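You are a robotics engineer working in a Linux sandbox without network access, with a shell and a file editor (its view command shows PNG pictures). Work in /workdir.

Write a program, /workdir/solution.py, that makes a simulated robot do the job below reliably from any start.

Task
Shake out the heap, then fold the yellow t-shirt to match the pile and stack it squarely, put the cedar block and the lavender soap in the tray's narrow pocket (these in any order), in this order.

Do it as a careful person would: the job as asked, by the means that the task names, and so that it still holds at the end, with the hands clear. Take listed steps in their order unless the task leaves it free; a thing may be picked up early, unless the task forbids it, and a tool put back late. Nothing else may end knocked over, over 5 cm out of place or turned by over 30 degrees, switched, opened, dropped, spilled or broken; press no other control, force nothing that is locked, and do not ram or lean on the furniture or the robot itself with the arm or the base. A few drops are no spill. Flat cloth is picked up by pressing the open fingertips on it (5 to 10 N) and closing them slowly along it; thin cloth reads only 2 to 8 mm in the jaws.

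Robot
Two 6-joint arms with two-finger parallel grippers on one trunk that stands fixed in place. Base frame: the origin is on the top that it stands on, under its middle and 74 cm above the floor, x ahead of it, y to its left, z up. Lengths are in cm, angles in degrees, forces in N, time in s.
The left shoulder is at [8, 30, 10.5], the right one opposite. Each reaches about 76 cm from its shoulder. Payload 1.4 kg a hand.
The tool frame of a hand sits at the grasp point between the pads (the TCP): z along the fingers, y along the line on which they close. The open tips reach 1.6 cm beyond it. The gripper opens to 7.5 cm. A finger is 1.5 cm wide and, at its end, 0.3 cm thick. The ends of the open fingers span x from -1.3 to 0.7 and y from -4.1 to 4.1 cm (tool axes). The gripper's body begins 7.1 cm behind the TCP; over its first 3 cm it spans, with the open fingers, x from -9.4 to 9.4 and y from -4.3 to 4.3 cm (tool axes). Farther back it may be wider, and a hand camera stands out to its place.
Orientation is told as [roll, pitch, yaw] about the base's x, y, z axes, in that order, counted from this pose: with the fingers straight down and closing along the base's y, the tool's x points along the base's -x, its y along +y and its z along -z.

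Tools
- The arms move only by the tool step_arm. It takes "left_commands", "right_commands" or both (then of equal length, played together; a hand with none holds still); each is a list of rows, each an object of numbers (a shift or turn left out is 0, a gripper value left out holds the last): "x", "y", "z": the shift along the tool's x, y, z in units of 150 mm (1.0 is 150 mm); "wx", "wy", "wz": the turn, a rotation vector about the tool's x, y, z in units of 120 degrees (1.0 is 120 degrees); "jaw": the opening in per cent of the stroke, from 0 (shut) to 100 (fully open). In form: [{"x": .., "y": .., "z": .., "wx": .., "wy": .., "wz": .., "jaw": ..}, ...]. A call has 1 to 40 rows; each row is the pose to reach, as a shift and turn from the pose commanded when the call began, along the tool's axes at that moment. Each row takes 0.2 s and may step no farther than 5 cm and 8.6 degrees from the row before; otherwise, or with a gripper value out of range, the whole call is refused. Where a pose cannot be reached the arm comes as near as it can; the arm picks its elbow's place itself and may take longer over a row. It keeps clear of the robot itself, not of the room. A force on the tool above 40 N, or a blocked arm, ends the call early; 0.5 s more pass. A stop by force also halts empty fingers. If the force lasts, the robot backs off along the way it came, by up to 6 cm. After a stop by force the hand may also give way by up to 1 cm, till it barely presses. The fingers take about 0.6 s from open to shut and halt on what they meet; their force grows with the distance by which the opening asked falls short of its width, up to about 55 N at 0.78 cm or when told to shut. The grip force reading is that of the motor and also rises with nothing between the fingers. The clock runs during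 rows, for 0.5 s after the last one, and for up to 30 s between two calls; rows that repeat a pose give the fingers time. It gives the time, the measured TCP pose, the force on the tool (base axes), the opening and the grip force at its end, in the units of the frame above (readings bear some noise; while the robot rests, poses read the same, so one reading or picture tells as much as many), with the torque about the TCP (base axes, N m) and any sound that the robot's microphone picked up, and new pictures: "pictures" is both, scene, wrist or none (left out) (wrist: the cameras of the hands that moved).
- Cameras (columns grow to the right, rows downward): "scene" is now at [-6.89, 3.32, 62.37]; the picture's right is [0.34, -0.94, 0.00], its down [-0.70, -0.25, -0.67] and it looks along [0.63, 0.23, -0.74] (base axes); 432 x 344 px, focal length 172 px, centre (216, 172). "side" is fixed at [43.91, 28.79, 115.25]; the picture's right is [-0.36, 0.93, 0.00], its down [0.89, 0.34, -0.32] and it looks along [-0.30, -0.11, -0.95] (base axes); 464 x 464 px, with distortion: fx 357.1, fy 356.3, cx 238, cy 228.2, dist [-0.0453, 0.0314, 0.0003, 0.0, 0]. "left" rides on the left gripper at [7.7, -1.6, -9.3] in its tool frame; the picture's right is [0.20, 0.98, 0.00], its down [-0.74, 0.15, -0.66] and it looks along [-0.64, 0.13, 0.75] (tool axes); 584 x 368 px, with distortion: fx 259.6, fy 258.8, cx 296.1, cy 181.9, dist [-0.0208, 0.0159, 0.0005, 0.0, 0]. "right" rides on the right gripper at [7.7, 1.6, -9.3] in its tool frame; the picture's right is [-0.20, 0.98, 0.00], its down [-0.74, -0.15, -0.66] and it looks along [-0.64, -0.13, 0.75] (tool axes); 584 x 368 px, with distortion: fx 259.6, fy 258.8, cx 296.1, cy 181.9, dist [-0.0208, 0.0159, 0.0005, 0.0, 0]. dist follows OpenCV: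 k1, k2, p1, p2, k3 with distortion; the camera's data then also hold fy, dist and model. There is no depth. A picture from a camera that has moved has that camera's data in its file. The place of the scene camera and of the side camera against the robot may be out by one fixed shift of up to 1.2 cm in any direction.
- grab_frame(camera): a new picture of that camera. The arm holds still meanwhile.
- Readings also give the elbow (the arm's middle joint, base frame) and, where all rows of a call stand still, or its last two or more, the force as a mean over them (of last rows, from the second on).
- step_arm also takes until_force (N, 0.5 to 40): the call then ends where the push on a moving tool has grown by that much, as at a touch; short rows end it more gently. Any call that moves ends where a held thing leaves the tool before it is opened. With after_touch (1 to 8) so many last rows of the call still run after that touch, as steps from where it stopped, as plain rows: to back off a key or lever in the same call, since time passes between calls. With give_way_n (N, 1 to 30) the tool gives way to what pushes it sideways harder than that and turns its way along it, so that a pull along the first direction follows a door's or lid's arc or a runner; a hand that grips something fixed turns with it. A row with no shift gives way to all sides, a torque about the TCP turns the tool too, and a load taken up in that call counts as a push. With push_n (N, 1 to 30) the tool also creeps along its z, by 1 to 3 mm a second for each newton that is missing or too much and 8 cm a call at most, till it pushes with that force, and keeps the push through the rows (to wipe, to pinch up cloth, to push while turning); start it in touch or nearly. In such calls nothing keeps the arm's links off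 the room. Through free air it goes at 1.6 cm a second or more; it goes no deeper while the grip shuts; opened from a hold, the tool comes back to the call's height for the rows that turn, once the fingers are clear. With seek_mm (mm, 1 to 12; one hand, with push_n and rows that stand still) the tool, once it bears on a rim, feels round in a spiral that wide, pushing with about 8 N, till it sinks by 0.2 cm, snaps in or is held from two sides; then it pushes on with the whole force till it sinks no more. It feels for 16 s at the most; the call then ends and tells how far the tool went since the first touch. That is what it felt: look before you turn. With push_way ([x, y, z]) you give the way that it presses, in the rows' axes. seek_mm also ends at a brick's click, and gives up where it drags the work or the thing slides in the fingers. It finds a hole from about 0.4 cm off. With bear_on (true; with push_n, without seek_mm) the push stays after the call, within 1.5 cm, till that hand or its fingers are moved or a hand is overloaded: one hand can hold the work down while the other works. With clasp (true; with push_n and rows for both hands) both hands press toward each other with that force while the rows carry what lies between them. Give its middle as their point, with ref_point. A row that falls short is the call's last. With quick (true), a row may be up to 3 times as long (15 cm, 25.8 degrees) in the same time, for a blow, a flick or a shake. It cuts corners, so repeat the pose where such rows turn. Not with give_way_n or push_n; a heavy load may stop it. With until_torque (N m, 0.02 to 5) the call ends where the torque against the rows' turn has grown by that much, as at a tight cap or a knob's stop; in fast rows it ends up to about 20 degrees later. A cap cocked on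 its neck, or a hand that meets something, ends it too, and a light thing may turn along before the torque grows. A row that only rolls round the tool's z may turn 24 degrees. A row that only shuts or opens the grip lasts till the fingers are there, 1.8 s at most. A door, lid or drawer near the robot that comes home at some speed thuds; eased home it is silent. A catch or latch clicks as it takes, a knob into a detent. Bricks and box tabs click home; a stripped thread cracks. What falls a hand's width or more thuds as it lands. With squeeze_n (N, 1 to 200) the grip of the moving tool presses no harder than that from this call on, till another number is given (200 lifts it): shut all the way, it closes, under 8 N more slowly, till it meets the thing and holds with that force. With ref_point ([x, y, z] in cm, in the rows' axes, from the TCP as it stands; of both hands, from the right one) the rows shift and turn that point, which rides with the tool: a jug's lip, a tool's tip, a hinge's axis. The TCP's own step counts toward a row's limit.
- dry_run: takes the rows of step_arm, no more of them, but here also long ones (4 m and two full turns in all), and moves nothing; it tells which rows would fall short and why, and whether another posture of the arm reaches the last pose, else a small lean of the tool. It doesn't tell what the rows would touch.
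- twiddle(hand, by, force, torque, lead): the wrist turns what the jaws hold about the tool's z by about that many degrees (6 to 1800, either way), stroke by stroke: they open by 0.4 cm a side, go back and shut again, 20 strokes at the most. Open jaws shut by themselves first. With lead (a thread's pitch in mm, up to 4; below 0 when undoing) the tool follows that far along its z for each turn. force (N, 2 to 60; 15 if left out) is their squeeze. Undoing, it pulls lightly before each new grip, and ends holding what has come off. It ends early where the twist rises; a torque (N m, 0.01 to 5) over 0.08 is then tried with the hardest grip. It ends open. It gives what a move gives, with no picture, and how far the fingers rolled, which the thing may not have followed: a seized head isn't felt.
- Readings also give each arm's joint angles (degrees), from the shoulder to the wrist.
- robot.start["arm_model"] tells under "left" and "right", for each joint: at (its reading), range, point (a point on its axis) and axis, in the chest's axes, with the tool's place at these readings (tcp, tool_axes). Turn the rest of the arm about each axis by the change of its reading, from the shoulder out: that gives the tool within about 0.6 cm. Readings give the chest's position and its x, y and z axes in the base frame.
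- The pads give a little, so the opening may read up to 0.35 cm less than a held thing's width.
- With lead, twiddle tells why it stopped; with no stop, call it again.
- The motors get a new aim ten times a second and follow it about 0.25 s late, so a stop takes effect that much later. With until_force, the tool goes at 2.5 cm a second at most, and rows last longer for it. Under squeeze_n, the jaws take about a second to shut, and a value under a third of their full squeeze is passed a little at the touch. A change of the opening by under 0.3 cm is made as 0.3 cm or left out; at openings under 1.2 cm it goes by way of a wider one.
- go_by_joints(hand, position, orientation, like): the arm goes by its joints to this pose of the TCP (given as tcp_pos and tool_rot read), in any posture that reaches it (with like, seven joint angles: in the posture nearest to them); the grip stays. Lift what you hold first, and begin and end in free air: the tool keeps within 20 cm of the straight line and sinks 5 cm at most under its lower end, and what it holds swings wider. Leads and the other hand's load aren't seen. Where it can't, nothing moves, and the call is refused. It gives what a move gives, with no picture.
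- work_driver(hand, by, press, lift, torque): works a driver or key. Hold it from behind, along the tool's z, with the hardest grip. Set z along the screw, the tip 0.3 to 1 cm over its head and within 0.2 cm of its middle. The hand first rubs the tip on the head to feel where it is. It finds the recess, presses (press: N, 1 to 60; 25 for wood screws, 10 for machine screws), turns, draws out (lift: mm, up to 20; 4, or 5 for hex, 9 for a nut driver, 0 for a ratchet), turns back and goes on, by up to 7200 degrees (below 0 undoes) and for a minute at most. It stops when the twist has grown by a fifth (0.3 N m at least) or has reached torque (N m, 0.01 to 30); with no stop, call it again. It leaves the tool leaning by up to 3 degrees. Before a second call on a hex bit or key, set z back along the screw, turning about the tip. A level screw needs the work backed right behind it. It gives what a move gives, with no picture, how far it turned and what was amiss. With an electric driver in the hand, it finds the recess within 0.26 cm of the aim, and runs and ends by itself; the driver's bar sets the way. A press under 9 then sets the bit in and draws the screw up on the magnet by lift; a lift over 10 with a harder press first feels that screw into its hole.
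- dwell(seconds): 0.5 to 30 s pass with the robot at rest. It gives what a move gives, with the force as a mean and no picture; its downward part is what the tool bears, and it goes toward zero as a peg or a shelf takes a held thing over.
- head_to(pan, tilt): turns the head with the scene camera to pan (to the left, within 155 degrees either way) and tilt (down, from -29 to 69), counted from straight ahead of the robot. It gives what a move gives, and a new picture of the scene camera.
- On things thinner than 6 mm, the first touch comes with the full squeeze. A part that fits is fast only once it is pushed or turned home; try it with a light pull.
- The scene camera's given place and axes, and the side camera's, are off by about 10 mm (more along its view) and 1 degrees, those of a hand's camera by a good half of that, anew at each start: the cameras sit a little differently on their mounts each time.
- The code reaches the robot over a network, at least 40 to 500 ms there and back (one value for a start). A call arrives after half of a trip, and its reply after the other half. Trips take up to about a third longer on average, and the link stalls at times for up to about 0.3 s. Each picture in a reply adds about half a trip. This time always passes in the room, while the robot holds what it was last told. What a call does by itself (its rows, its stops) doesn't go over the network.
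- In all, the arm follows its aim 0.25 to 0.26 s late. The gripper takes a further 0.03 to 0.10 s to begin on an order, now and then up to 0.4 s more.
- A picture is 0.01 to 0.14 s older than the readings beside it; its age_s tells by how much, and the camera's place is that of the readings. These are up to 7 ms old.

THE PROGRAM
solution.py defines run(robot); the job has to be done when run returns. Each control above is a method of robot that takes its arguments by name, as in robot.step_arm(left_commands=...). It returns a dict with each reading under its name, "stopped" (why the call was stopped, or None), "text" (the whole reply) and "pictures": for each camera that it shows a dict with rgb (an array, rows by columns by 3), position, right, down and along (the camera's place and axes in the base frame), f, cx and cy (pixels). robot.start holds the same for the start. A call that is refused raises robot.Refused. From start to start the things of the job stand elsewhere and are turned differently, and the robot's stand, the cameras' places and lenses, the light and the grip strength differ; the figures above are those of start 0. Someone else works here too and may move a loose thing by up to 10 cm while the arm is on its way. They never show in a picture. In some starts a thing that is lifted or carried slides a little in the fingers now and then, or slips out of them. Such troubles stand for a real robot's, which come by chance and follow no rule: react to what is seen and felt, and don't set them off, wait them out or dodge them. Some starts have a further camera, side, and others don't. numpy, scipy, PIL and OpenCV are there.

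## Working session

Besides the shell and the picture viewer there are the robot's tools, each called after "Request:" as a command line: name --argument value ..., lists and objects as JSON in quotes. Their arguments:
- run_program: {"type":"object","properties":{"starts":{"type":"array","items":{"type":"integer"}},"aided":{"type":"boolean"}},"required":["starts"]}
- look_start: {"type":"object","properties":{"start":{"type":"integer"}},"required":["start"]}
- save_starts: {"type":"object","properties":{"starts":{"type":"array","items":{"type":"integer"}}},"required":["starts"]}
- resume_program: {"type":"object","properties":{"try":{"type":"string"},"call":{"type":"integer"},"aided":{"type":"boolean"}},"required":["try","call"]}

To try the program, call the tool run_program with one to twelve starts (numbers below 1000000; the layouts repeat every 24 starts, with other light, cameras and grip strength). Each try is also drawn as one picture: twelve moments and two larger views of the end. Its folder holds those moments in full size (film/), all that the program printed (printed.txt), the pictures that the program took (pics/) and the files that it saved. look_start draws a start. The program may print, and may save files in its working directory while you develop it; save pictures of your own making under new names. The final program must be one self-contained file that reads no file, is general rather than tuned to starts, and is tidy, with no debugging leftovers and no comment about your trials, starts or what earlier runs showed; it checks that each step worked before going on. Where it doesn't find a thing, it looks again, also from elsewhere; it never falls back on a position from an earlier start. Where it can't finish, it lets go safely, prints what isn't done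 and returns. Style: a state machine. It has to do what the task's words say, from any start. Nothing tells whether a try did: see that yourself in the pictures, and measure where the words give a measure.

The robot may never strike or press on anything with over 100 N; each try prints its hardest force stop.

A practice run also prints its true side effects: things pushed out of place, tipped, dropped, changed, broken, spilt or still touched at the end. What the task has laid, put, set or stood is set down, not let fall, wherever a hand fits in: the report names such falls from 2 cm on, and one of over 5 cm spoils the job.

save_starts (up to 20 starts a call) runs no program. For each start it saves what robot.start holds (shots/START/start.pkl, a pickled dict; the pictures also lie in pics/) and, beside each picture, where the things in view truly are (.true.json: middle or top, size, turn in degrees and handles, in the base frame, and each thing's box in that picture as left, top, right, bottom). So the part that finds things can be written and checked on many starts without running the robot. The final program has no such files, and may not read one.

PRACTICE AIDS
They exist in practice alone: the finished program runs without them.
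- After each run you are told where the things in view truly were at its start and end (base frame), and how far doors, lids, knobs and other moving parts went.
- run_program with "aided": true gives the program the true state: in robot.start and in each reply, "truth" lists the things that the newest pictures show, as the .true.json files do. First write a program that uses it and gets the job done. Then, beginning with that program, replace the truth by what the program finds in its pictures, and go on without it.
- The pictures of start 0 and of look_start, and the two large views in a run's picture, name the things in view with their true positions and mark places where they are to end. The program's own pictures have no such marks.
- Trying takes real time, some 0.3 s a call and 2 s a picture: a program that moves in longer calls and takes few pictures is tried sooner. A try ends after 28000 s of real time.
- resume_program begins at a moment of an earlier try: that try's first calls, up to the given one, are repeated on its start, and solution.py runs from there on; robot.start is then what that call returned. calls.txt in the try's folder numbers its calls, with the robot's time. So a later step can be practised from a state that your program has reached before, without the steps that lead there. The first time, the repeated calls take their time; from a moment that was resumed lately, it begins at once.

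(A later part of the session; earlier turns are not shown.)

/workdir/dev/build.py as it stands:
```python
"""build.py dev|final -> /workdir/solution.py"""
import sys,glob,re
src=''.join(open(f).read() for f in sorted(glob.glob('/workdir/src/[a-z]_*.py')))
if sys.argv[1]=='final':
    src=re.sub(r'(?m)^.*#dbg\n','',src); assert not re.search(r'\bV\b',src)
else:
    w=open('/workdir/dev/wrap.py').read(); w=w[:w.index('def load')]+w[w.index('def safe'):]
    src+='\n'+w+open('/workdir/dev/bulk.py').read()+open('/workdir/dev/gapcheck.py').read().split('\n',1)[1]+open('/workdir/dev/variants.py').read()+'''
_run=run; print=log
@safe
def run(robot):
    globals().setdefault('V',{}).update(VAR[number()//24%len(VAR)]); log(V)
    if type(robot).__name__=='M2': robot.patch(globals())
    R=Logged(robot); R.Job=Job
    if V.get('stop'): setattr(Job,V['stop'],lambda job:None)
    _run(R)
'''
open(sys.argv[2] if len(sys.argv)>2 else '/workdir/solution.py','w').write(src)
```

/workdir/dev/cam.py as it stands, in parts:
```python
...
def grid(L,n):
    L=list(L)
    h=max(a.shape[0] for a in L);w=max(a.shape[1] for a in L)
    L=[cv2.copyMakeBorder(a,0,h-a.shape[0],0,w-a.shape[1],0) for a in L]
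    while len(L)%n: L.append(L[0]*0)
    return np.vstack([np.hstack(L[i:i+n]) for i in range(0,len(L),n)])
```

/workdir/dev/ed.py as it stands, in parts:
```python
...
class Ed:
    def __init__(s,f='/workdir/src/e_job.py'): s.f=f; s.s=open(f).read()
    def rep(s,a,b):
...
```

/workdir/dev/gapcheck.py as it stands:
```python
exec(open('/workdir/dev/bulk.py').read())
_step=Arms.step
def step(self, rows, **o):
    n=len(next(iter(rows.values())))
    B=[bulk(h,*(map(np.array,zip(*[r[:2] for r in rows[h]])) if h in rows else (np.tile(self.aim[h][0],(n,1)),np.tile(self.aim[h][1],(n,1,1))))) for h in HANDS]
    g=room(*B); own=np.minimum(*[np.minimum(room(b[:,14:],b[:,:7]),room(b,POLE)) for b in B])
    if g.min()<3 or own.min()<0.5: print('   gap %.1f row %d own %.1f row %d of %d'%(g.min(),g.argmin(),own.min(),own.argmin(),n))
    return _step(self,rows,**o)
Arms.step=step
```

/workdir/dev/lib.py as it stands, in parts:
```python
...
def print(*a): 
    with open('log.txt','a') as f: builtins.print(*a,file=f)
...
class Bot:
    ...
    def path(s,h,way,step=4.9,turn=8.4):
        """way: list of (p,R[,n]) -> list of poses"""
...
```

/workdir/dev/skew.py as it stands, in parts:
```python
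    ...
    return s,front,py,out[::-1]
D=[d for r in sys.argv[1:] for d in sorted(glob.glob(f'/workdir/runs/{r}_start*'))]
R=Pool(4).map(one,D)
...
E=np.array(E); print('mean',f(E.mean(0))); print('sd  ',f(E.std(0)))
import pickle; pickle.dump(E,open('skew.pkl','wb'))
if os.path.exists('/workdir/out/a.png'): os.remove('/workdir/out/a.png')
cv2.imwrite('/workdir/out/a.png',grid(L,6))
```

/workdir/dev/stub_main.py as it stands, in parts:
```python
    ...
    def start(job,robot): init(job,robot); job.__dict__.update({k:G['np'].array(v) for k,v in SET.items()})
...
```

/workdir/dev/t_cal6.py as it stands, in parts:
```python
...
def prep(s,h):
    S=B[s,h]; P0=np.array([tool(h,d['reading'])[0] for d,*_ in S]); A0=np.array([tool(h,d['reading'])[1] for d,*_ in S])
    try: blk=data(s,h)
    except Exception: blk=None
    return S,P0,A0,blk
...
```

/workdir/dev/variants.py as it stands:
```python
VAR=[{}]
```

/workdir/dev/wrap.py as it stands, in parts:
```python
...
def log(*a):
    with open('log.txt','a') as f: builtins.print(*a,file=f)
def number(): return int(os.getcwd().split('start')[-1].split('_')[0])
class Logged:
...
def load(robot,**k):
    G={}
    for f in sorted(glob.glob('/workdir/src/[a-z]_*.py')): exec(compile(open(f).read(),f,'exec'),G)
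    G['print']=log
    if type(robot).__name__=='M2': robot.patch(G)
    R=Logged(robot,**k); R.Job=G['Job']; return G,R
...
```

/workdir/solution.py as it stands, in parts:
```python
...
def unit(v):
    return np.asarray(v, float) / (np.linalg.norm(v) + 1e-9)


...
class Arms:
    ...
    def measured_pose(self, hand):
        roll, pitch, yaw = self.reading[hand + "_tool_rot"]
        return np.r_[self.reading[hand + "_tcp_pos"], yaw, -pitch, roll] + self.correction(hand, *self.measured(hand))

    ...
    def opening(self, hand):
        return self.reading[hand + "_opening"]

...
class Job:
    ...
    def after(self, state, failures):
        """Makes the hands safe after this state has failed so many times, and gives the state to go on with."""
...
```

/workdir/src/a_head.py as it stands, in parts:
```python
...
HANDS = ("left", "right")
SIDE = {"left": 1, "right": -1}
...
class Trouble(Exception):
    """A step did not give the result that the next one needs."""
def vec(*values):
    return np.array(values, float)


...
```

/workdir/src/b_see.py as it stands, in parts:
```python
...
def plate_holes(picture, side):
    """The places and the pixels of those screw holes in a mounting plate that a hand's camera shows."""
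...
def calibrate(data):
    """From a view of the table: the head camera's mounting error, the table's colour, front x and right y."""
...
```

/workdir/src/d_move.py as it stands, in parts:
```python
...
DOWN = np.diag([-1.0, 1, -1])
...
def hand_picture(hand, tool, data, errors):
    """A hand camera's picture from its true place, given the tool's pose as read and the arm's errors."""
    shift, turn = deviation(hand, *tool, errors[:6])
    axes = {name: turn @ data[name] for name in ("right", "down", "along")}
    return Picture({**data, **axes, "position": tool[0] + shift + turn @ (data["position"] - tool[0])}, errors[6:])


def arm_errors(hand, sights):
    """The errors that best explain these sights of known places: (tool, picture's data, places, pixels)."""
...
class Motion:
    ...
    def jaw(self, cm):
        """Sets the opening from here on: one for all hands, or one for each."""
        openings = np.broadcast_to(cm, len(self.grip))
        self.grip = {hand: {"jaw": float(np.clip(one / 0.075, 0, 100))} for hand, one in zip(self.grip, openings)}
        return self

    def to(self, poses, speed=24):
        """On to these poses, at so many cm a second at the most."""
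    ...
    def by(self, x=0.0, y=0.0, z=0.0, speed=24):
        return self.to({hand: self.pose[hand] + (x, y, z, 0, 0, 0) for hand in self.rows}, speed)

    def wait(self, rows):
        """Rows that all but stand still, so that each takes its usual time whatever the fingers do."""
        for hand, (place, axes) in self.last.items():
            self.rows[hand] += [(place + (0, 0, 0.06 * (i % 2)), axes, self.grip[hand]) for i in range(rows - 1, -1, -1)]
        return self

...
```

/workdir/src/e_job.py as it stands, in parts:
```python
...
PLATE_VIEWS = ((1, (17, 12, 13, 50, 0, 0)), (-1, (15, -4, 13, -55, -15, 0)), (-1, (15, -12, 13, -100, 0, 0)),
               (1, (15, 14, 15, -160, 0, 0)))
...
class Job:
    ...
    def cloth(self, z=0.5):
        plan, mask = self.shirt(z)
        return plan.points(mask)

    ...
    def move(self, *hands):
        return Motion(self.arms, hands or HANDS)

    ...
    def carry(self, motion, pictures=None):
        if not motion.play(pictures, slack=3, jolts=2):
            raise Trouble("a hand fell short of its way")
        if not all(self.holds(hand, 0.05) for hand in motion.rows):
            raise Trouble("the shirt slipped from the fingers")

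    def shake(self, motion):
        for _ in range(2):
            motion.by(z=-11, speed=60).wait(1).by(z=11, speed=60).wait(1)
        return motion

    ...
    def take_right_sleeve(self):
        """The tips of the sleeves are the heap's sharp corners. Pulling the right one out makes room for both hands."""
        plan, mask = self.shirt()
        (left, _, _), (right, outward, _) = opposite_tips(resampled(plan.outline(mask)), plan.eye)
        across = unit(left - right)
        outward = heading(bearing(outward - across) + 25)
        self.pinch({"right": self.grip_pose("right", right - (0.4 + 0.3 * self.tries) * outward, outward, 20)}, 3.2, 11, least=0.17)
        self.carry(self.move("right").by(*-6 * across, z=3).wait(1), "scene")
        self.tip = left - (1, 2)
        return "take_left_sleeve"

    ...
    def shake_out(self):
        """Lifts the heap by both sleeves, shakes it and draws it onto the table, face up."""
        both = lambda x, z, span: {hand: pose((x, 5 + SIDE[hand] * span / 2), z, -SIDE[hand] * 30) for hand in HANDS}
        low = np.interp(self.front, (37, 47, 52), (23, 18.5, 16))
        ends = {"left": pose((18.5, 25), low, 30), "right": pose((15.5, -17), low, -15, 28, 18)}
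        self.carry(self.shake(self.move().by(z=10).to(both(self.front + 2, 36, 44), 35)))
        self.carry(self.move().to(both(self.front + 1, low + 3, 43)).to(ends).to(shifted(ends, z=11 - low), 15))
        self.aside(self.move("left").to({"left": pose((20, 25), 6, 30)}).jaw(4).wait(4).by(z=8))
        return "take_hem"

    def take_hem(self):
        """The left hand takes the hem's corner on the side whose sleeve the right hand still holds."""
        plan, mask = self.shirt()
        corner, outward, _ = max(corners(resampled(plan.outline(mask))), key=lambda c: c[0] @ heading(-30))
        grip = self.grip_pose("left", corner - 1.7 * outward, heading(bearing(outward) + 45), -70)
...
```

```bash
cd /workdir; sed -n 1,175p src/d_move.py | grep -n -E "^class |^def |    def " ; sed -n '/^def hand_picture/,/^def plate_holes/p' src/*.py | head -30; sed -n '/^class Arms/,/    def settle/p' src/d_move.py; sed -n '/^def opposite_tips/,/^$/p' src/c_shape.py; sed -n 27,46p runs/058_start4012/calls.txt | awk '{printf "%s:%s:%s  ",$1,$2,$4}'; sed -n '/class Logged/,/^def /p' dev/wrap.py | head -50
```

```text
16:def pose(place, z, yaw=0.0, pitch=0.0, roll=0.0):
20:def posture(hand, place, axes):
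36:def tool_at(hand, joints):
47:def deviation(hand, place, axes, offsets):
49:    def change(joints, offsets):
59:def hand_picture(hand, tool, data, errors):
66:def arm_errors(hand, sights):
68:    def misses(errors):
76:def joint_margin(hand, place, axes):
82:def plain_axes(poses):
86:def tool_axes(hand, poses):
100:def by_tips(hand, wanted):
105:def row_between(start, end):
111:class Arms:
114:    def __init__(self, robot):
121:    def measured(self, hand):
125:    def measured_pose(self, hand):
129:    def correction(self, hand, place, axes):
135:    def aims(self, hand, poses):
141:    def picture(self, hand):
144:    def opening(self, hand):
147:    def jolted(self):
152:    def call(self, name, **arguments):
156:    def step(self, rows, **options):
174:    def settle(self, hand):
def hand_picture(hand, tool, data, errors):
    """A hand camera's picture from its true place, given the tool's pose as read and the arm's errors."""
    shift, turn = deviation(hand, *tool, errors[:6])
    axes = {name: turn @ data[name] for name in ("right", "down", "along")}
    return Picture({**data, **axes, "position": tool[0] + shift + turn @ (data["position"] - tool[0])}, errors[6:])


def arm_errors(hand, sights):
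    """The errors that best explain these sights of known places: (tool, picture's data, places, pixels)."""
    def misses(errors):
        return np.concatenate([(hand_picture(hand, tool, data, errors).pixels(places) - pixels).ravel()
                               for tool, data, places, pixels in sights] + [errors / ERROR_SPREAD])

    start = least_squares(misses, np.zeros(12), loss="soft_l1", f_scale=3).x
    return least_squares(misses, start, loss="cauchy", f_scale=3).x


def joint_margin(hand, place, axes):
    """By how many degrees the arm's joints stay inside their range; negative where it cannot reach."""
    joints = np.degrees(posture(hand, place, axes)) * (-SIDE[hand], 1, 1, 1, 1, 1)
    return np.minimum(joints - JOINT_RANGE[0], JOINT_RANGE[1] - joints).min(-1)


def plain_axes(poses):
    return Rotation.from_euler("ZYX", np.asarray(poses)[..., 3:] * (1, -1, 1), degrees=True).as_matrix() @ DOWN


def tool_axes(hand, poses):
    """The tool's axes for each pose, leaning away from the shoulder as far as reaching it takes."""
    away = poses[:, :2] - SHOULDER[hand][:2]
class Arms:
    """Keeps track of what each hand was last told, since all rows count from that."""

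    def __init__(self, robot):
        self.robot, self.reading = robot, robot.start
        self.errors = {hand: np.zeros(12) for hand in HANDS}
        self.aim = {hand: self.measured(hand) for hand in HANDS}
        self.pose = {hand: self.measured_pose(hand) for hand in HANDS}
        self.unsure = set(HANDS)

    def measured(self, hand):
        axes = Rotation.from_euler("xyz", self.reading[hand + "_tool_rot"], degrees=True).as_matrix() @ DOWN
        return np.array(self.reading[hand + "_tcp_pos"], float), axes

    def measured_pose(self, hand):
        roll, pitch, yaw = self.reading[hand + "_tool_rot"]
        return np.r_[self.reading[hand + "_tcp_pos"], yaw, -pitch, roll] + self.correction(hand, *self.measured(hand))

    def correction(self, hand, place, axes):
        """What a pose as read lacks in place and yaw. Heights still leave out the sag that all poses share."""
        shift, turn = deviation(hand, place, axes, self.errors[hand][:6])
        yaw = Rotation.from_matrix(turn).as_rotvec(degrees=True)[..., 2:]
        return np.concatenate([shift + (0, 0, SAG), yaw * (1, 0, 0)], -1)

    def aims(self, hand, poses):
        """The places and axes to ask for, so that the tool comes to these poses."""
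        poses = np.array(poses, float)
        poses -= self.correction(hand, poses[:, :3], tool_axes(hand, poses))
        return poses[:, :3], tool_axes(hand, poses)

    def picture(self, hand):
        return hand_picture(hand, self.measured(hand), self.reading["pictures"][hand], self.errors[hand])

    def opening(self, hand):
        return self.reading[hand + "_opening"]

    def jolted(self):
        """Whether the last call was stopped by a force that is gone again."""
        forces = [np.linalg.norm(self.reading[hand + "_contact_force"]) for hand in HANDS]
        return "force" in (self.reading["stopped"] or "") and max(forces) < 15

    def call(self, name, **arguments):
        self.reading = {**self.reading, "stopped": None, **getattr(self.robot, name)(**arguments)}
        return self.reading

    def step(self, rows, **options):
        """Plays one call of (place, axes, jaw) rows for each hand.

        A row that falls short or is stopped is the call's last: gives how many rows ran, and by how much it fell short.
        """
        commands = {hand + "_commands": [dict(row_between(self.aim[hand], row), **row[2]) for row in rows[hand]]
                    for hand in rows}
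        reply = self.call("step_arm", **commands, **options)
        short = re.findall(r"(\w+) hand out of reach.*?row (\d+).*?short by ([\d.]+) cm and ([\d.]+)", reply["text"])
        lasts = [row for _, row, _, _ in short] + re.findall(r"in row (\d+)", reply["stopped"] or "")
        count = min([*map(int, lasts), *map(len, rows.values())])
        for hand in rows:
            self.aim[hand] = rows[hand][count - 1][:2]
            if reply["stopped"] or hand + " hand out of reach" in reply["text"]:
                self.aim[hand] = self.measured(hand)
                self.unsure.add(hand)
        return count, np.inf if reply["stopped"] else max([0] + [float(cm) + float(turn) / 10 for _, _, cm, turn in short])

    def settle(self, hand):
def opposite_tips(ring, eye):
    """Two sharp corners far apart, left one first. What lies behind a heap counts less: it may be the heap's top."""
    found, middle = corners(ring), ring.mean(0)
    away = unit(middle - eye[:2])

27:58.0:step_arm  28:58.1:dry_run  29:62.0:step_arm  30:64.9:step_arm  31:65.9:step_arm  32:67.4:step_arm  33:67.6:dry_run  34:72.4:step_arm  35:73.7:step_arm  36:75.7:step_arm  37:75.8:dry_run  38:81.5:step_arm  39:86.8:step_arm  40:90.7:step_arm  41:93.9:step_arm  42:95.7:step_arm  43:95.8:dry_run  44:101.1:step_arm  45:105.6:step_arm  46:109.9:step_arm  class Logged:
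    def __init__(s,r,side=True): s.r=r;s.start=r.start;s.Refused=r.Refused;s.n=0;s.t0=time.time();s.side=side;s.truth={};s.take(r.start);s.job=None
    def take(s,r):
        for t in r.get('truth') or []:
            if t['name']!='folded t-shirt' or t['centre'][2]>2.5: s.truth[t['name']]=t
    def __getattr__(s,name):
        def f(**k):
            assert time.time()-s.t0<3600,'dev time limit'
            r=getattr(s.r,name)(**k); s.n+=1; s.take(r)
            import sys; fr=sys._getframe(1); names=[]
            while fr:
                if isinstance(fr.f_locals.get('self'),s.Job) and not fr.f_code.co_name.startswith('<'): names.append(fr.f_code.co_name)
                fr=fr.f_back
            if name=='dry_run':
                pass
                if 'fall short' in r['text']: log('   dry',' / '.join(l[:110] for l in r['text'].replace('hand would fall short','').replace('the arm would meet','').split('\n') if 'row' in l))
                return r
            line=f"[{s.n}] {name[:4]} {'/'.join(names[::-1])} t={r.get('time_s')} real={time.time()-s.t0:.0f}"+(' STOP:'+str(r['stopped']) if r.get('stopped') else '')
            for h in('left','right'):
                if k.get(h+'_commands') or k.get('hand')==h:
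                    line+=f" | {h[0]} {np.round(r[h+'_tcp_pos'],1).tolist()} {np.round(r[h+'_tool_rot']).astype(int).tolist()} F{np.round(r[h+'_contact_force']).astype(int).tolist()} o{r[h+'_opening']} g{r[h+'_finger_force']:.0f}"
            if name!='grab_frame': log(line.replace(', ',','))
            for l in r.get('text','').split('\n'):
                if l and (not l.startswith(('taken','time_s','left','right','chest','head','stop')) or ' hand ' in l): log('   >',l[:260])
            if s.side and 'scene' in r['pictures'] and s.n>4 and names[-1] not in('survey','clear_area'):
                r2=s.r.grab_frame(camera='side'); s.n+=1; s.take(r2)
                t=s.truth.get('yellow t-shirt')
                if t: log('   shirt',str([t.get('own_corners'),'neck',t.get('neck'),'open',t.get('lies_open'),'top',t.get('top_z')]).replace(' ',''))
            return r
        return f
def load(robot,**k):
```

```bash
cd /workdir; python3 - <<'E'
p='src/e_job.py'; s=open(p).read()
a='''        """Lifts the heap by both sleeves, shakes it and draws it onto the table, face up."""
'''
b='''        """Lifts the heap by both sleeves, shakes it and draws it onto the table, face up.

        Where it did not fall open before, it is first swung to and fro with the sleeves slack.
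        """
'''
assert a in s; s=s.replace(a,b)
a='''        self.carry(self.shake(self.move().by(z=10).to(both(self.front + 2, 36, 44), 35)))
'''
b='''        motion = self.move().by(z=10)
        if self.tries:
            self.shake(self.shake(motion.to(both(self.front + 4, 36, 30), 35), (-12, 0, 0)))
        self.carry(self.shake(motion.to(both(self.front + 2, 36, 44), 35)))
'''
assert a in s; s=s.replace(a,b)
a='''.jaw(4).wait(4).by(z=8))
        return "take_hem"
'''
b='''.jaw(4).wait(4).by(z=8))
        x, y = self.cloth().T
        print("shaken", y.max(), np.ptp(y[np.abs(x - x.max() + 5) < 1]))  #dbg
        if self.tries < 3 and (y.max() < 23.5 or np.ptp(y[np.abs(x - x.max() + 5) < 1]) < 25):
            raise Trouble("the shirt did not fall open from sleeve to sleeve and down to the hem")
        return "take_hem"
'''
assert a in s; s=s.replace(a,b)
a='''    def shake(self, motion):
        for _ in range(2):
            motion.by(z=-11, speed=60).wait(1).by(z=11, speed=60).wait(1)
'''
b='''    def shake(self, motion, stroke=(0, 0, -11)):
        for _ in range(2):
            motion.by(*stroke, speed=60).wait(1).by(*-vec(*stroke), speed=60).wait(1)
'''
assert a in s; s=s.replace(a,b)
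open(p,'w').write(s)
E
sed -n '/^class Motion/,$p' src/d_move.py | sed -n 1,60p; grep -n "def number" -A4 dev/wrap.py
cd dev; cat > prep.py <<'E'
import sys,glob,pickle,json
from cam import load
G={}
for f in sorted(glob.glob('/workdir/src/[a-e]_*.py')): exec(compile(open(f).read(),f,'exec'),G)
globals().update({k:v for k,v in G.items() if k not in('load','grid')})
st=pickle.load(open('/workdir/shots/0/start.pkl','rb')); O={}
for s in (4012,4028):
    d=f'/workdir/runs/058_start{s}'; F=sorted(glob.glob(d+'/pics/*_scene.png')); cal=calibrate(load(F[1])); E={}
    for hand in HANDS:
        A=Rotation.from_euler("xyz",st[hand+"_tool_rot"],degrees=True).as_matrix()@DOWN; c=st['pictures'][hand]
        ax=lambda c:np.array([c['right'],c['down'],c['along']]).T
        M=A.T@ax(c); p=A.T@(np.array(c['position'])-st[hand+'_tcp_pos']); errors=np.zeros(12); sights=[]
        for (plate,_),f in zip(PLATE_VIEWS,sorted(glob.glob(d+f'/pics/*_{hand}.png'))[1:5]):
            c=load(f); T=ax(c)@M.T; shot=((np.array(c['position'])-T@p,T),c)
            holes=plate_holes(hand_picture(hand,*shot,errors),plate*SIDE[hand])
            if holes: sights.append((*shot,*holes)); errors=arm_errors(hand,sights)
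        E[hand]=errors; print(s,hand,len(sights),errors.round(1))
    O[s]=(cal,E)
pickle.dump(O,open('/workdir/dev/prep.pkl','wb'))
E
python3 prep.py
```

```text
class Motion:
    """A way for one or both hands, built leg by leg and then played."""

    def __init__(self, arms, hands):
        self.arms, self.grip, self.quick = arms, {hand: {} for hand in hands}, False
        self.pose = {hand: arms.pose[hand] for hand in hands}
        self.last = {hand: arms.aim[hand] for hand in hands}
        self.rows = {hand: [] for hand in hands}

    def jaw(self, cm):
        """Sets the opening from here on: one for all hands, or one for each."""
        openings = np.broadcast_to(cm, len(self.grip))
        self.grip = {hand: {"jaw": float(np.clip(one / 0.075, 0, 100))} for hand, one in zip(self.grip, openings)}
        return self

    def to(self, poses, speed=24):
        """On to these poses, at so many cm a second at the most."""
        step, turn = speed / 5, np.radians(8.3 if speed < 25 else min(speed / 2.5, 24))
        self.quick |= speed >= 25
        places, turns, effort = {}, {}, 1e-6
        for hand in self.rows:
            way = np.linspace(self.pose[hand], poses.get(hand, self.pose[hand]), 25)
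            points, axes = self.arms.aims(hand, way[1:])
            places[hand] = np.vstack([self.last[hand][0], points])
            turns[hand] = Rotation.from_matrix(np.concatenate([[self.last[hand][1]], axes]))
            effort = np.maximum(effort, np.linalg.norm(np.diff(places[hand], axis=0), axis=1) / step)
            effort = np.maximum(effort, (turns[hand][:-1].inv() * turns[hand][1:]).magnitude() / turn)
            self.pose[hand] = way[-1]
        run = np.r_[0, np.cumsum(effort)]
        marks = np.linspace(0, run[-1], int(np.ceil(run[-1])) + 1)[1:]
        for hand in self.rows:
            stops = np.stack([np.interp(marks, run, places[hand][:, i]) for i in range(3)], -1)
            self.rows[hand] += [(*row, self.grip[hand]) for row in zip(stops, Slerp(run, turns[hand])(marks).as_matrix())]
            self.last[hand] = self.rows[hand][-1][:2]
        return self

    def travel(self, poses):
        """On through free air, giving the arms' own shoulders a wide berth."""
        bends = {}
        for hand, end in poses.items():
            start = self.pose[hand]
            share = (SHOULDER[hand][1] - start[1]) / (end[1] - start[1] + 1e-9)
            bend = start + share * (end - start)
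            if 0 < share < 1 and bend[0] < 25:
                bends[hand] = np.r_[25, bend[1], max(bend[2], 11), bend[3:]]
        if bends:
            self.to({hand: bends.get(hand, (self.pose[hand] + end) / 2) for hand, end in poses.items()}, 50)
        return self.to(poses, 50)

    def by(self, x=0.0, y=0.0, z=0.0, speed=24):
        return self.to({hand: self.pose[hand] + (x, y, z, 0, 0, 0) for hand in self.rows}, speed)

    def wait(self, rows):
        """Rows that all but stand still, so that each takes its usual time whatever the fingers do."""
        for hand, (place, axes) in self.last.items():
            self.rows[hand] += [(place + (0, 0, 0.06 * (i % 2)), axes, self.grip[hand]) for i in range(rows - 1, -1, -1)]
        return self

    def shut(self, rows):
        """Fingers that rub on cloth close slowly, and stay where they are when the call ends."""
5:def number(): return int(os.getcwd().split('start')[-1].split('_')[0])
6-class Logged:
7-    def __init__(s,r,side=True): s.r=r;s.start=r.start;s.Refused=r.Refused;s.n=0;s.t0=time.time();s.side=side;s.truth={};s.take(r.start);s.job=None
8-    def take(s,r):
9-        for t in r.get('truth') or []:
4012 left 4 [-0.4  0.3 -0.1 -0.7  1.7  1.8  0.2 -0.1  0.2  0.   0.1  0.1]
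4012 right 4 [-0.2  0.4 -0.   2.1  0.7 -3.9  0.5  0.   0.1  0.   0.3  0. ]
4028 left 4 [-0.4 -0.2  0.2  2.4  2.3 -1.2  0.   0.1 -0.8 -0.2  0.   0. ]
4028 right 4 [ 0.1  0.1  0.1  3.5 -1.4 -5.5 -0.3  0.5 -0.8 -0.2 -0.1 -0.1]
```

```bash
cd /workdir/dev; cat > mk.sh <<'E'
python3 build.py dev; python3 - <<'P'
s=open('/workdir/solution.py').read()
s+='''
import pickle
def _survey(job):
    cal,E=pickle.load(open('/workdir/dev/prep.pkl','rb'))[number()]
    job.mount,job.tint,job.front,job.right=cal; job.arms.errors=E
    job.arms.pose={h:job.arms.measured_pose(h) for h in HANDS}
    log('openings',[job.arms.opening(h) for h in HANDS])
    return job.after('shake_out',1)
Job.survey=_survey
_shake=Job.shake_out
def _again(job):
    job.tries+=1
    return _shake(job)
Job.shake_out=_again
Job.draw_in=lambda job:None
Job.return_tray=lambda job:None
'''
s=s.replace("Logged(robot); R.Job=Job","Logged(robot,side=False); R.Job=Job").replace("VAR[number()//24%len(VAR)]","{}")
import pickle,numpy as np
O=pickle.load(open('/workdir/dev/prep.pkl','rb'))
s=s.replace("pickle.load(open('/workdir/dev/prep.pkl','rb'))","pickle.loads(%r)"%pickle.dumps(O))
open('/workdir/solution.py','w').write(s)
P
E
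sh mk.sh; python3 -m py_compile ../solution.py && echo ok; cat bulk.py | head -20
```

```text
ok
HAND_BULK = np.array([(-4.4, 0, -13.5, 3.5), (-4.4, 0, -10.5, 3.6), (-4.4, 2, -8.3, 3), (-4.4, -2, -8.3, 3),
                      (-6.9, 0, -8.3, 2.8), (-1.9, 0, -8.3, 2.8), (-2.5, 0, -5, 2.8), (-0.8, 0, -1.5, 2.2),
                      (2, 0, -9.2, 1.3), (5, 0, -9.5, 1.3), (8.4, 0, -9.7, 2.4)])
POLE = np.array([(-0.275 * z, 0, z, 5.0 if z < 6 else 2.5) for z in range(0, 60, 4)])
def bulk(hand, places, axes):
    """The arm's body as balls (x, y, z, radius), from its base to its fingers, for each of several poses."""
    swing, lift, elbow, bend = posture(hand, places, axes).T[:4, :, None]
    way = lambda angle: np.c_[np.sin(angle) * np.cos(swing), np.sin(angle) * np.sin(swing), np.cos(angle)]
    root = SHOULDER[hand] + 2 * way(0 * lift + np.pi / 2)
    knee = root + UPPER_ARM * way(lift)
    hump, cuff = knee + 5 * way(lift + elbow - np.pi / 2), knee + FOREARM * way(lift + elbow)
    wrist = cuff + WRIST * way(lift + elbow + bend)
    links = [(0 * root + SHOULDER[hand] - (0, 0, 7), root, 4.6, 2), (root + 5 * way(lift), knee - 4 * way(lift), 3.3, 5),
             (knee, hump + 2 * way(lift + elbow), 4.8, 2), (hump + 6 * way(lift + elbow), cuff, 3.7, 5),
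             (wrist, wrist + 7 * way(lift + elbow + bend - np.pi / 2), 3.6, 3)]
    balls = [np.c_[a + share * (b - a), np.full(len(a), radius)] for a, b, radius, count in links
             for share in np.linspace(0, 1, count)]
    balls += [np.c_[places + axes @ ball[:3], np.full(len(places), ball[3])] for ball in HAND_BULK]
    return np.stack(balls, 1)
```

Request:
resume_program --try "058_start4012" --call 41

```text
start 4012: the program ran to its end; ended at 185 s after 56 calls; force stops 0; side effects: none; picture: runs/059_start4012/film.png
truly, at the start (base frame, cm): yellow t-shirt middle [24.5, 0.6, 3.2], its own corners (two of the hem, then the upper outer ends) [[31.5, 4.3, 0.1], [25.3, 0.6, 0.1], [15.9, 7.5, 0.1], [32.7, -4.1, 0.1]], the middle of its top edge [16.0, -0.8, 0.5], 21% lying open; cedar block middle [32.2, -18.3, 1.0], turned 82.0 degrees; tray's narrow pocket top [9.9, 58.2, 0.4], turned 90.0 degrees; lavender soap middle [24.0, -23.9, 1.0], turned 102.0 degrees; folded t-shirt middle [27.5, 58.3, 3.6], turned 90.0 degrees; folded t-shirt middle [26.7, 58.2, 1.5], turned 89.0 degrees; drawer tray middle [24.1, 58.1, 1.3], turned 90.0 degrees
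truly, at the end (base frame, cm): yellow t-shirt middle [33.2, -1.0, 0.6], its own corners (two of the hem, then the upper outer ends) [[26.5, 18.4, 0.5], [42.5, 21.4, 1.2], [48.8, -9.5, -6.1], [36.8, -12.8, 0.5]], the middle of its top edge [30.8, -19.4, 0.2], 60% lying open; cedar block middle [40.1, -34.9, 1.0], turned 1.0 degrees; tray's narrow pocket top [9.9, 58.2, 0.4], turned 90.0 degrees; lavender soap middle [30.2, -35.0, 1.0], turned -179.0 degrees; folded t-shirt middle [27.5, 58.3, 3.6], turned 90.0 degrees; folded t-shirt middle [26.7, 58.2, 1.5], turned 89.0 degrees; drawer tray middle [24.1, 58.1, 1.3], turned 90.0 degrees
```

```bash
ls /workdir/runs | tail -2
```

```text
058_start4028
059_start4012
```

```bash
cd /workdir/dev; cut -c1-190 ../runs/059_start4012/printed.txt | grep -v "^\[.*go_b" | grep -E "openings|shaken|spread|tip|corner|shake_out|sleeve|>|gap" | head -40; rm -f ../out/a.png; python3 - <<'E'
import glob,cv2,os,numpy as np
from cam import grid
F=sorted(glob.glob('/workdir/runs/059_start4012/pics/*_scene.png')); L=[]
for f in F[-8:]:
    im=cv2.imread(f)[100:280,70:370].copy(); cv2.putText(im,os.path.basename(f)[:3],(3,14),0,.5,(0,0,255),1); L.append(im)
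cv2.imwrite('../out/a.png',grid(L,4))
E
```

```text
(no output)
```

View /workdir/out/a.png

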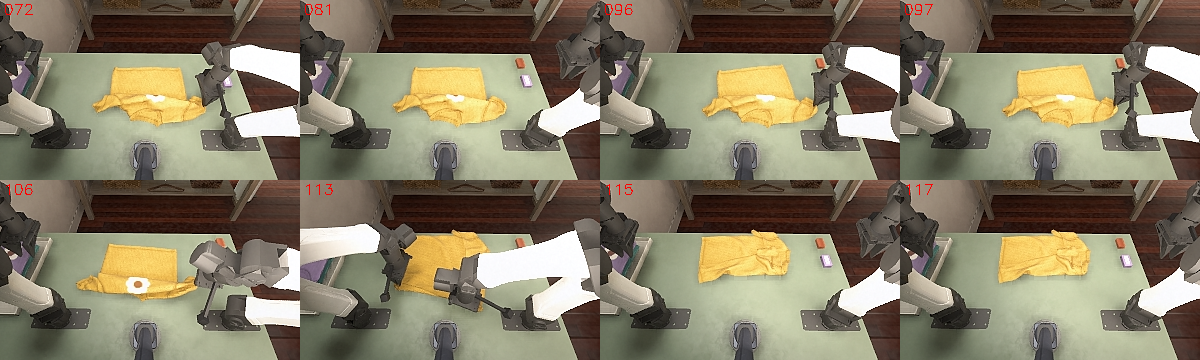

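```bash
cd /workdir/runs/059_start4012; ls . pics | tr '\n' ' '; echo; cut -c1-200 log.txt | grep -v "go_b" | head -90
```

```text
.: calls.txt film film.png log.txt pics printed.txt solution.py  pics: 054_scene.json 054_scene.png 063_scene.json 063_scene.png 071_scene.json 071_scene.png 072_scene.json 072_scene.png 081_scene.json 081_scene.png 096_scene.json 096_scene.png 097_scene.json 097_scene.png 106_scene.json 106_scene.png 113_scene.json 113_scene.png 115_scene.json 115_scene.png 117_scene.json 117_scene.png 
{}
openings [4.0, 0.28]
[1] step after/recover t=95.8 real=10 | l [24.0,41.7,14.7] [0,0,2] F[-2,-2,-2] o6.5 g0 | r [15.2,-15.9,11.6] [19,-28,-19] F[0,0,1] o2.76 g0
[2] step after/recover/retreat t=96.7 real=11 | l [24.1,41.7,15.6] [0,0,2] F[-3,-2,-2] o6.5 g0 | r [15.1,-16.2,12.0] [18,-28,-18] F[0,0,-2] o2.76 g0
[3] step after/recover/retreat t=97.6 real=12 | l [24.5,41.9,15.3] [0,-1,2] F[0,-1,1] o6.5 g0
[5] step after/recover/retreat t=99.3 real=13 | r [15.1,-16.2,12.0] [18,-28,-18] F[-1,0,-1] o2.76 g0
[6] step after/recover/retreat t=100.8 real=14 | r [23.6,-42.8,15.0] [-1,-1,-4] F[-3,2,-3] o2.76 g0
[8] head take_right_sleeve/shirt/view/look t=102.8 real=17
[9] step take_right_sleeve/grip_pose t=104.6 real=19 | r [23.7,-42.5,14.8] [0,0,-4] F[-1,1,-1] o4.96 g0
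   dry right : row 3, 4, 5 (row 3:  the robot's body; short by 4.9 cm and 0.0 degrees; no clear posture reaches the l
   dry right : row 3, 4, 5 (row 3:  the robot's body; short by 7.6 cm and 0.0 degrees; no clear posture reaches the l
   dry right : row 3, 4, 5 (row 3:  the robot's body; short by 9.7 cm and 0.0 degrees; no clear posture reaches the l
   gap 45.9 row 11 own -1.1 row 12 of 20
[14] step take_right_sleeve/pinch t=110.2 real=39 | r [18.5,-21.6,1.8] [8,0,6] F[0,-2,14] o0.22 g55
   gap 49.0 row 0 own -3.5 row 1 of 3
[15] step take_right_sleeve/carry t=111.1 real=47 | r [18.8,-23.3,1.9] [8,0,6] F[2,3,4] o0.22 g55
   > right hand out of reach, approached as far as the arm can: row 1 (row 1: the arm would meet the robot's body; short by 1.3 cm and 0.0 degrees)
   gap 50.8 row 0 own -3.5 row 0 of 2
[16] step take_right_sleeve/carry t=112.0 real=53 | r [18.8,-23.3,1.9] [8,0,6] F[3,2,4] o0.22 g55
   > right hand out of reach, approached as far as the arm can: row 1 (row 1: the arm would meet the robot's body; short by 5.3 cm and 2.0 degrees)
take_right_sleeve: a hand fell short of its way
   gap 47.5 row 1 own -2.1 row 0 of 5
[17] step after/recover t=113.9 real=66 | l [24.2,41.8,14.8] [0,0,2] F[0,1,0] o7.5 g0 | r [18.7,-23.5,1.8] [7,0,6] F[1,0,4] o2.72 g0
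   gap 47.6 row 0 own -0.5 row 0 of 3
[18] step after/recover/retreat t=115.2 real=74 | l [24.4,41.8,23.3] [9,-16,0] F[-2,0,-2] o7.5 g0 | r [18.3,-23.7,10.0] [6,1,6] F[0,-1,-2] o2.72 g0
[19] step after/recover/retreat t=116.2 real=76 | l [24.2,41.9,15.2] [1,0,2] F[0,-1,2] o7.5 g0
[21] step after/recover/retreat t=117.9 real=77 | r [18.4,-23.7,10.0] [6,1,6] F[0,1,-1] o2.72 g0
[22] step after/recover/retreat t=119.2 real=79 | r [23.7,-42.5,15.0] [-2,-1,-4] F[-1,2,-3] o2.72 g0
[25] step take_right_sleeve/grip_pose t=121.9 real=82 | r [23.8,-42.4,14.9] [0,0,-4] F[0,1,0] o5.02 g0
   dry right : row 3, 4, 5 (row 3:  the robot's body; short by 5.9 cm and 0.0 degrees; no clear posture reaches the l
   dry right : row 3, 4, 5 (row 3:  the robot's body; short by 8.4 cm and 0.0 degrees; no clear posture reaches the l
   dry right : row 2, 3, 4, 5 (row 2:  the robot's body; short by 0.6 cm and 0.0 degrees; no clear posture reaches th
   dry right : row 4, 5 (row 4:  the robot's body; short by 0.4 cm and 0.0 degrees; no clear posture reaches the last
   dry right : row 3, 4, 5 (row 3:  the robot's body; short by 4.7 cm and 0.0 degrees; no clear posture reaches the l
   dry right : row 3, 4, 5 (row 3:  the robot's body; short by 2.7 cm and 0.0 degrees; no clear posture reaches the l
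   dry right : row 3, 4, 5 (row 3:  the robot's body; short by 7.3 cm and 0.0 degrees; no clear posture reaches the l
   dry right : row 4, 5 (row 4:  the robot's body; short by 0.8 cm and 0.0 degrees; no clear posture reaches the last
   dry right : row 3, 4, 5 (row 3:  the robot's body; short by 5.4 cm and 0.0 degrees; no clear posture reaches the l
   dry right : row 3, 4, 5 (row 3:  the robot's body; short by 9.1 cm and 0.0 degrees; no clear posture reaches the l
[37] step take_right_sleeve/pinch t=128.3 real=105 | r [19.3,-22.7,1.7] [7,0,-11] F[0,-2,18] o0.22 g55
   gap 49.2 row 0 own -3.0 row 1 of 3
[38] step take_right_sleeve/carry t=129.4 real=113 | r [18.8,-27.5,2.3] [7,1,-11] F[-1,2,0] o0.2 g55
   > right hand out of reach, approached as far as the arm can: row 2 (row 2: the arm would meet the robot's body; short by 1.4 cm and 0.0 degrees)
   gap 50.3 row 0 own -3.0 row 0 of 1
[39] step take_right_sleeve/carry t=130.3 real=119 | r [19.0,-27.6,2.4] [7,1,-11] F[-1,1,-1] o0.2 g55
   > right hand out of reach, approached as far as the arm can: row 1 (row 1: the arm would meet the robot's body; short by 1.9 cm and 1.0 degrees)
tip [16.44166734 16.73968729] 92.17472113329363
   gap 50.7 row 1 own -2.7 row 0 of 4
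[40] step take_left_sleeve/grip_pose t=132.1 real=129 | l [24.2,41.9,15.0] [0,0,2] F[0,0,1] o5.0 g0
   gap 35.4 row 11 own -2.7 row 0 of 20
[42] step take_left_sleeve/pinch t=137.1 real=156 | l [16.6,15.7,2.0] [-7,0,4] F[1,2,14] o0.24 g55
   gap 20.0 row 18 own -1.4 row 0 of 40
[43] step shake_out/carry t=138.1 real=164 | l [16.0,16.2,2.6] [-6,1,4] F[0,0,-2] o0.24 g55 | r [19.0,-27.6,2.4] [7,1,-11] F[-1,1,-1] o0.2 g55
   > right hand out of reach, approached as far as the arm can: row 1 (row 1: the arm would meet the robot's body; short by 3.5 cm and 1.0 degrees)
shake_out: a hand fell short of its way
   gap 20.0 row 18 own -0.7 row 0 of 40
[44] step shake_out/carry t=146.9 real=222 | l [48.5,26.8,35.2] [24,-43,-39] F[-2,0,-2] o0.24 g55 | r [47.9,-16.4,36.6] [-13,-52,34] F[2,0,2] o0.2 g55
[45] step shake_out/carry t=150.8 real=245 | l [18.6,24.8,11.2] [-1,0,32] F[1,1,2] o0.24 g54 | r [15.2,-16.4,11.5] [17,-29,-18] F[-1,1,2] o0.2 g55
[46] step shake_out/aside t=154.2 real=263 | l [24.1,41.7,14.6] [0,0,3] F[-2,-1,-2] o4.04 g0
shaken 27.80835006919193 32.0
[47] step take_hem/grip_pose t=156.0 real=271 | l [24.1,41.7,14.6] [0,0,2] F[-2,0,-2] o5.04 g0
corner [ 35.92352341 -13.38396262] -45.54901870432854 [ 34.73301546 -12.17041789   0.7        -90.5490187   20.
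  -6.        ]
[49] step take_hem/pinch t=166.0 real=326 | l [34.6,-11.9,2.3] [-6,-21,-89] F[0,0,4] o0.36 g11
[50] step take_hem/pinch t=167.7 real=335 | l [34.5,-11.7,3.5] [-6,-20,-89] F[-2,3,-1] o0.36 g10
[51] step spread/carry t=172.2 real=358 | l [50.2,18.8,28.9] [-5,-40,-8] F[3,-2,3] o0.36 g10 | r [49.5,-10.8,37.7] [-48,-37,85] F[2,2,3] o0.2 g56
[52] step spread/carry t=176.5 real=383 | l [18.2,18.4,2.7] [-2,0,-8] F[2,-2,2] o0.36 g10 | r [8.8,-10.2,2.3] [-1,-2,67] F[2,3,1] o0.22 g55
spread 18.0 39.5 48.0 762.25
[53] step fold_near/follow/carry t=180.7 real=406 | l [27.0,18.5,2.8] [-4,19,-7] F[0,-2,0] o0.36 g10 | r [36.8,-10.7,3.0] [18,6,66] F[-6,0,0] o0.22 g55
[54] step fold_near/let_go/aside t=184.2 real=420 | l [24.0,41.8,14.6] [0,1,3] F[2,1,0] o2.96 g0 | r [24.2,-42.6,15.2] [-1,0,-4] F[1,-1,2] o3.02 g0
Not done: the shirt is not in its place.
Not done: the block is not in its place.
Not done: the soap is not in its place.
```

```bash
cd /workdir; python3 - <<'E'
p='src/e_job.py'; s=open(p).read()
a='''        across = unit(left - right)
'''
b='''        across, pull = unit(left - right), np.clip(36 - np.linalg.norm(left - right), 0, 6)
'''
assert s.count(a)==1; s=s.replace(a,b)
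a="by(*-6 * across, z=3)"; assert s.count(a)==1; s=s.replace(a,"by(*-pull * across, z=3)")
open(p,'w').write(s)
E
cd dev; python3 build.py final; python3 -m py_compile ../solution.py && echo ok; diff sol_058.py ../solution.py; cp ../solution.py sol_060.py; cp ../src/e_job.py e_job_060.py
mkdir -p /tmp/hold; sed -i "s/D=\[d for r in sys.argv\[1:\] for d in sorted(glob.glob(f'\/workdir\/runs\/{r}_start\*'))\]/D=[d for r in sys.argv[1:] for d in sorted(glob.glob(f'\/workdir\/runs\/{r}_start*')) if d[-4:] not in('4012','4028')]/" skew.py; python3 skew.py 058 | tail -12; rm -f ../out/a.png; python3 final2.py 058 4009 4010 4015 4017 4019 4021 4022 4024 4025 4027
```

```text
ok
915c915
<     def shake(self, motion):
---
>     def shake(self, motion, stroke=(0, 0, -11)):
917c917
<             motion.by(z=-11, speed=60).wait(1).by(z=11, speed=60).wait(1)
---
>             motion.by(*stroke, speed=60).wait(1).by(*-vec(*stroke), speed=60).wait(1)
1054c1054
<         across = unit(left - right)
---
>         across, pull = unit(left - right), np.clip(36 - np.linalg.norm(left - right), 0, 6)
1057c1057
<         self.carry(self.move("right").by(*-6 * across, z=3).wait(1), "scene")
---
>         self.carry(self.move("right").by(*-pull * across, z=3).wait(1), "scene")
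1071c1071,1074
<         """Lifts the heap by both sleeves, shakes it and draws it onto the table, face up."""
---
>         """Lifts the heap by both sleeves, shakes it and draws it onto the table, face up.
> 
>         Where it did not fall open before, it is first swung to and fro with the sleeves slack.
>         """
1075c1078,1081
<         self.carry(self.shake(self.move().by(z=10).to(both(self.front + 2, 36, 44), 35)))
---
>         motion = self.move().by(z=10)
>         if self.tries:
>             self.shake(self.shake(motion.to(both(self.front + 4, 36, 30), 35), (-12, 0, 0)))
>         self.carry(self.shake(motion.to(both(self.front + 2, 36, 44), 35)))
1077a1084,1086
>         x, y = self.cloth().T
>         if self.tries < 3 and (y.max() < 23.5 or np.ptp(y[np.abs(x - x.max() + 5) < 1]) < 25):
>             raise Trouble("the shirt did not fall open from sleeve to sleeve and down to the hem")
4009  52  1.0 pre  -7.1  13.0   0.8   0.4   0.2  18.2  18.0  18.8 | roll -10.9  11.0  -0.7  -0.8  -0.0  19.8  19.5  17.7 | n 0
4010  37  1.0 pre  -6.6  13.5   0.1   0.4  -0.2  18.8  20.3  21.6 | roll -11.2  11.2  -1.3  -0.1   1.7  19.8  18.5  19.8 | n 1
4015  47  1.0 pre  -5.8  14.1   0.5  -0.0  -0.7  19.7  19.5  19.3 | roll -10.3  11.8  -0.6  -0.0   0.5  20.3  19.7  20.0 | n 0
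4017  52  1.0 pre  -6.1  13.4   0.2   0.2  -0.8  18.3  19.7  19.8 | roll -10.0  11.8  -1.7  -0.9  -0.4  20.2  19.0  17.8 | n 1
4019  52  1.0 pre  -7.2  12.8   0.3   0.2  -0.2  18.8  19.5  19.8 | roll -10.8  11.1  -1.3  -1.1  -0.5  19.3  19.7  18.5 | n 1
4021  52  1.0 pre  -7.0  13.2  -0.1  -0.3  -0.5  18.0  19.0  20.5 | roll -10.7  11.8  -0.5   0.3   0.5  20.5  19.7  17.5 | n 0
4022  52  1.0 pre  -6.8  13.8  -0.5  -0.7  -1.2  17.3  18.0  20.1 | roll -11.2  11.1   0.3   0.5   0.1  18.5  17.8  17.7 | n 0
4024  47  1.0 pre  -6.6  13.5   0.6  -0.1  -0.7  17.8  18.3  19.5 | roll -10.3  11.3  -1.0   0.4   0.5  19.2  18.0  17.5 | n 0
4025  52  0.0 pre  -6.4  13.3   0.4  -0.2  -1.0  17.1  18.7  19.8 | roll -10.9  11.3  -0.4   0.1   0.4  18.7  17.7  16.8 | n 0
4027  37  1.0 pre  -6.5  14.0   0.2   0.2  -0.6  19.3  20.5  19.8 | roll -10.9  11.7  -0.7   0.5   0.6  21.0  20.0  20.1 | n 0
mean  -6.6  13.5   0.2   0.0  -0.6  18.3  19.1  19.9 -10.7  11.4  -0.8  -0.1   0.3  19.7  19.0  18.4   0.2   0.3
sd     0.4   0.4   0.4   0.3   0.4   0.8   0.9   0.7   0.4   0.3   0.5   0.6   0.6   0.8   0.8   1.1   0.4   0.5
4009 c-0.4 f-0.3 R+1.4 L-0.2 22.2x20.0 f0.94
4010 c-0.1 f+0.0 R+0.7 L+2.3 22.8x21.9 f0.88
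4015 c-0.9 f+0.5 R+0.9 L+0.7 22.5x20.5 f0.94
4017 c-1.2 f+0.5 R+0.9 L+0.6 22.2x20.4 f0.93
4019 c-0.3 f-0.3 R+1.5 L-0.5 22.3x19.9 f0.96
4021 c-0.7 f+0.4 R+0.9 L+0.8 22.7x20.7 f0.91
4022 c-0.2 f-0.2 R-0.6 L+0.4 22.5x18.7 f0.94
4024 c-1.0 f+0.0 R+0.8 L+0.0 21.9x19.7 f0.91
4025 c-0.4 f-0.1 R+0.2 L-0.0 22.4x19.1 f0.91
4027 c-0.4 f+0.3 R+1.4 L+1.4 22.8x21.7 f0.93
```

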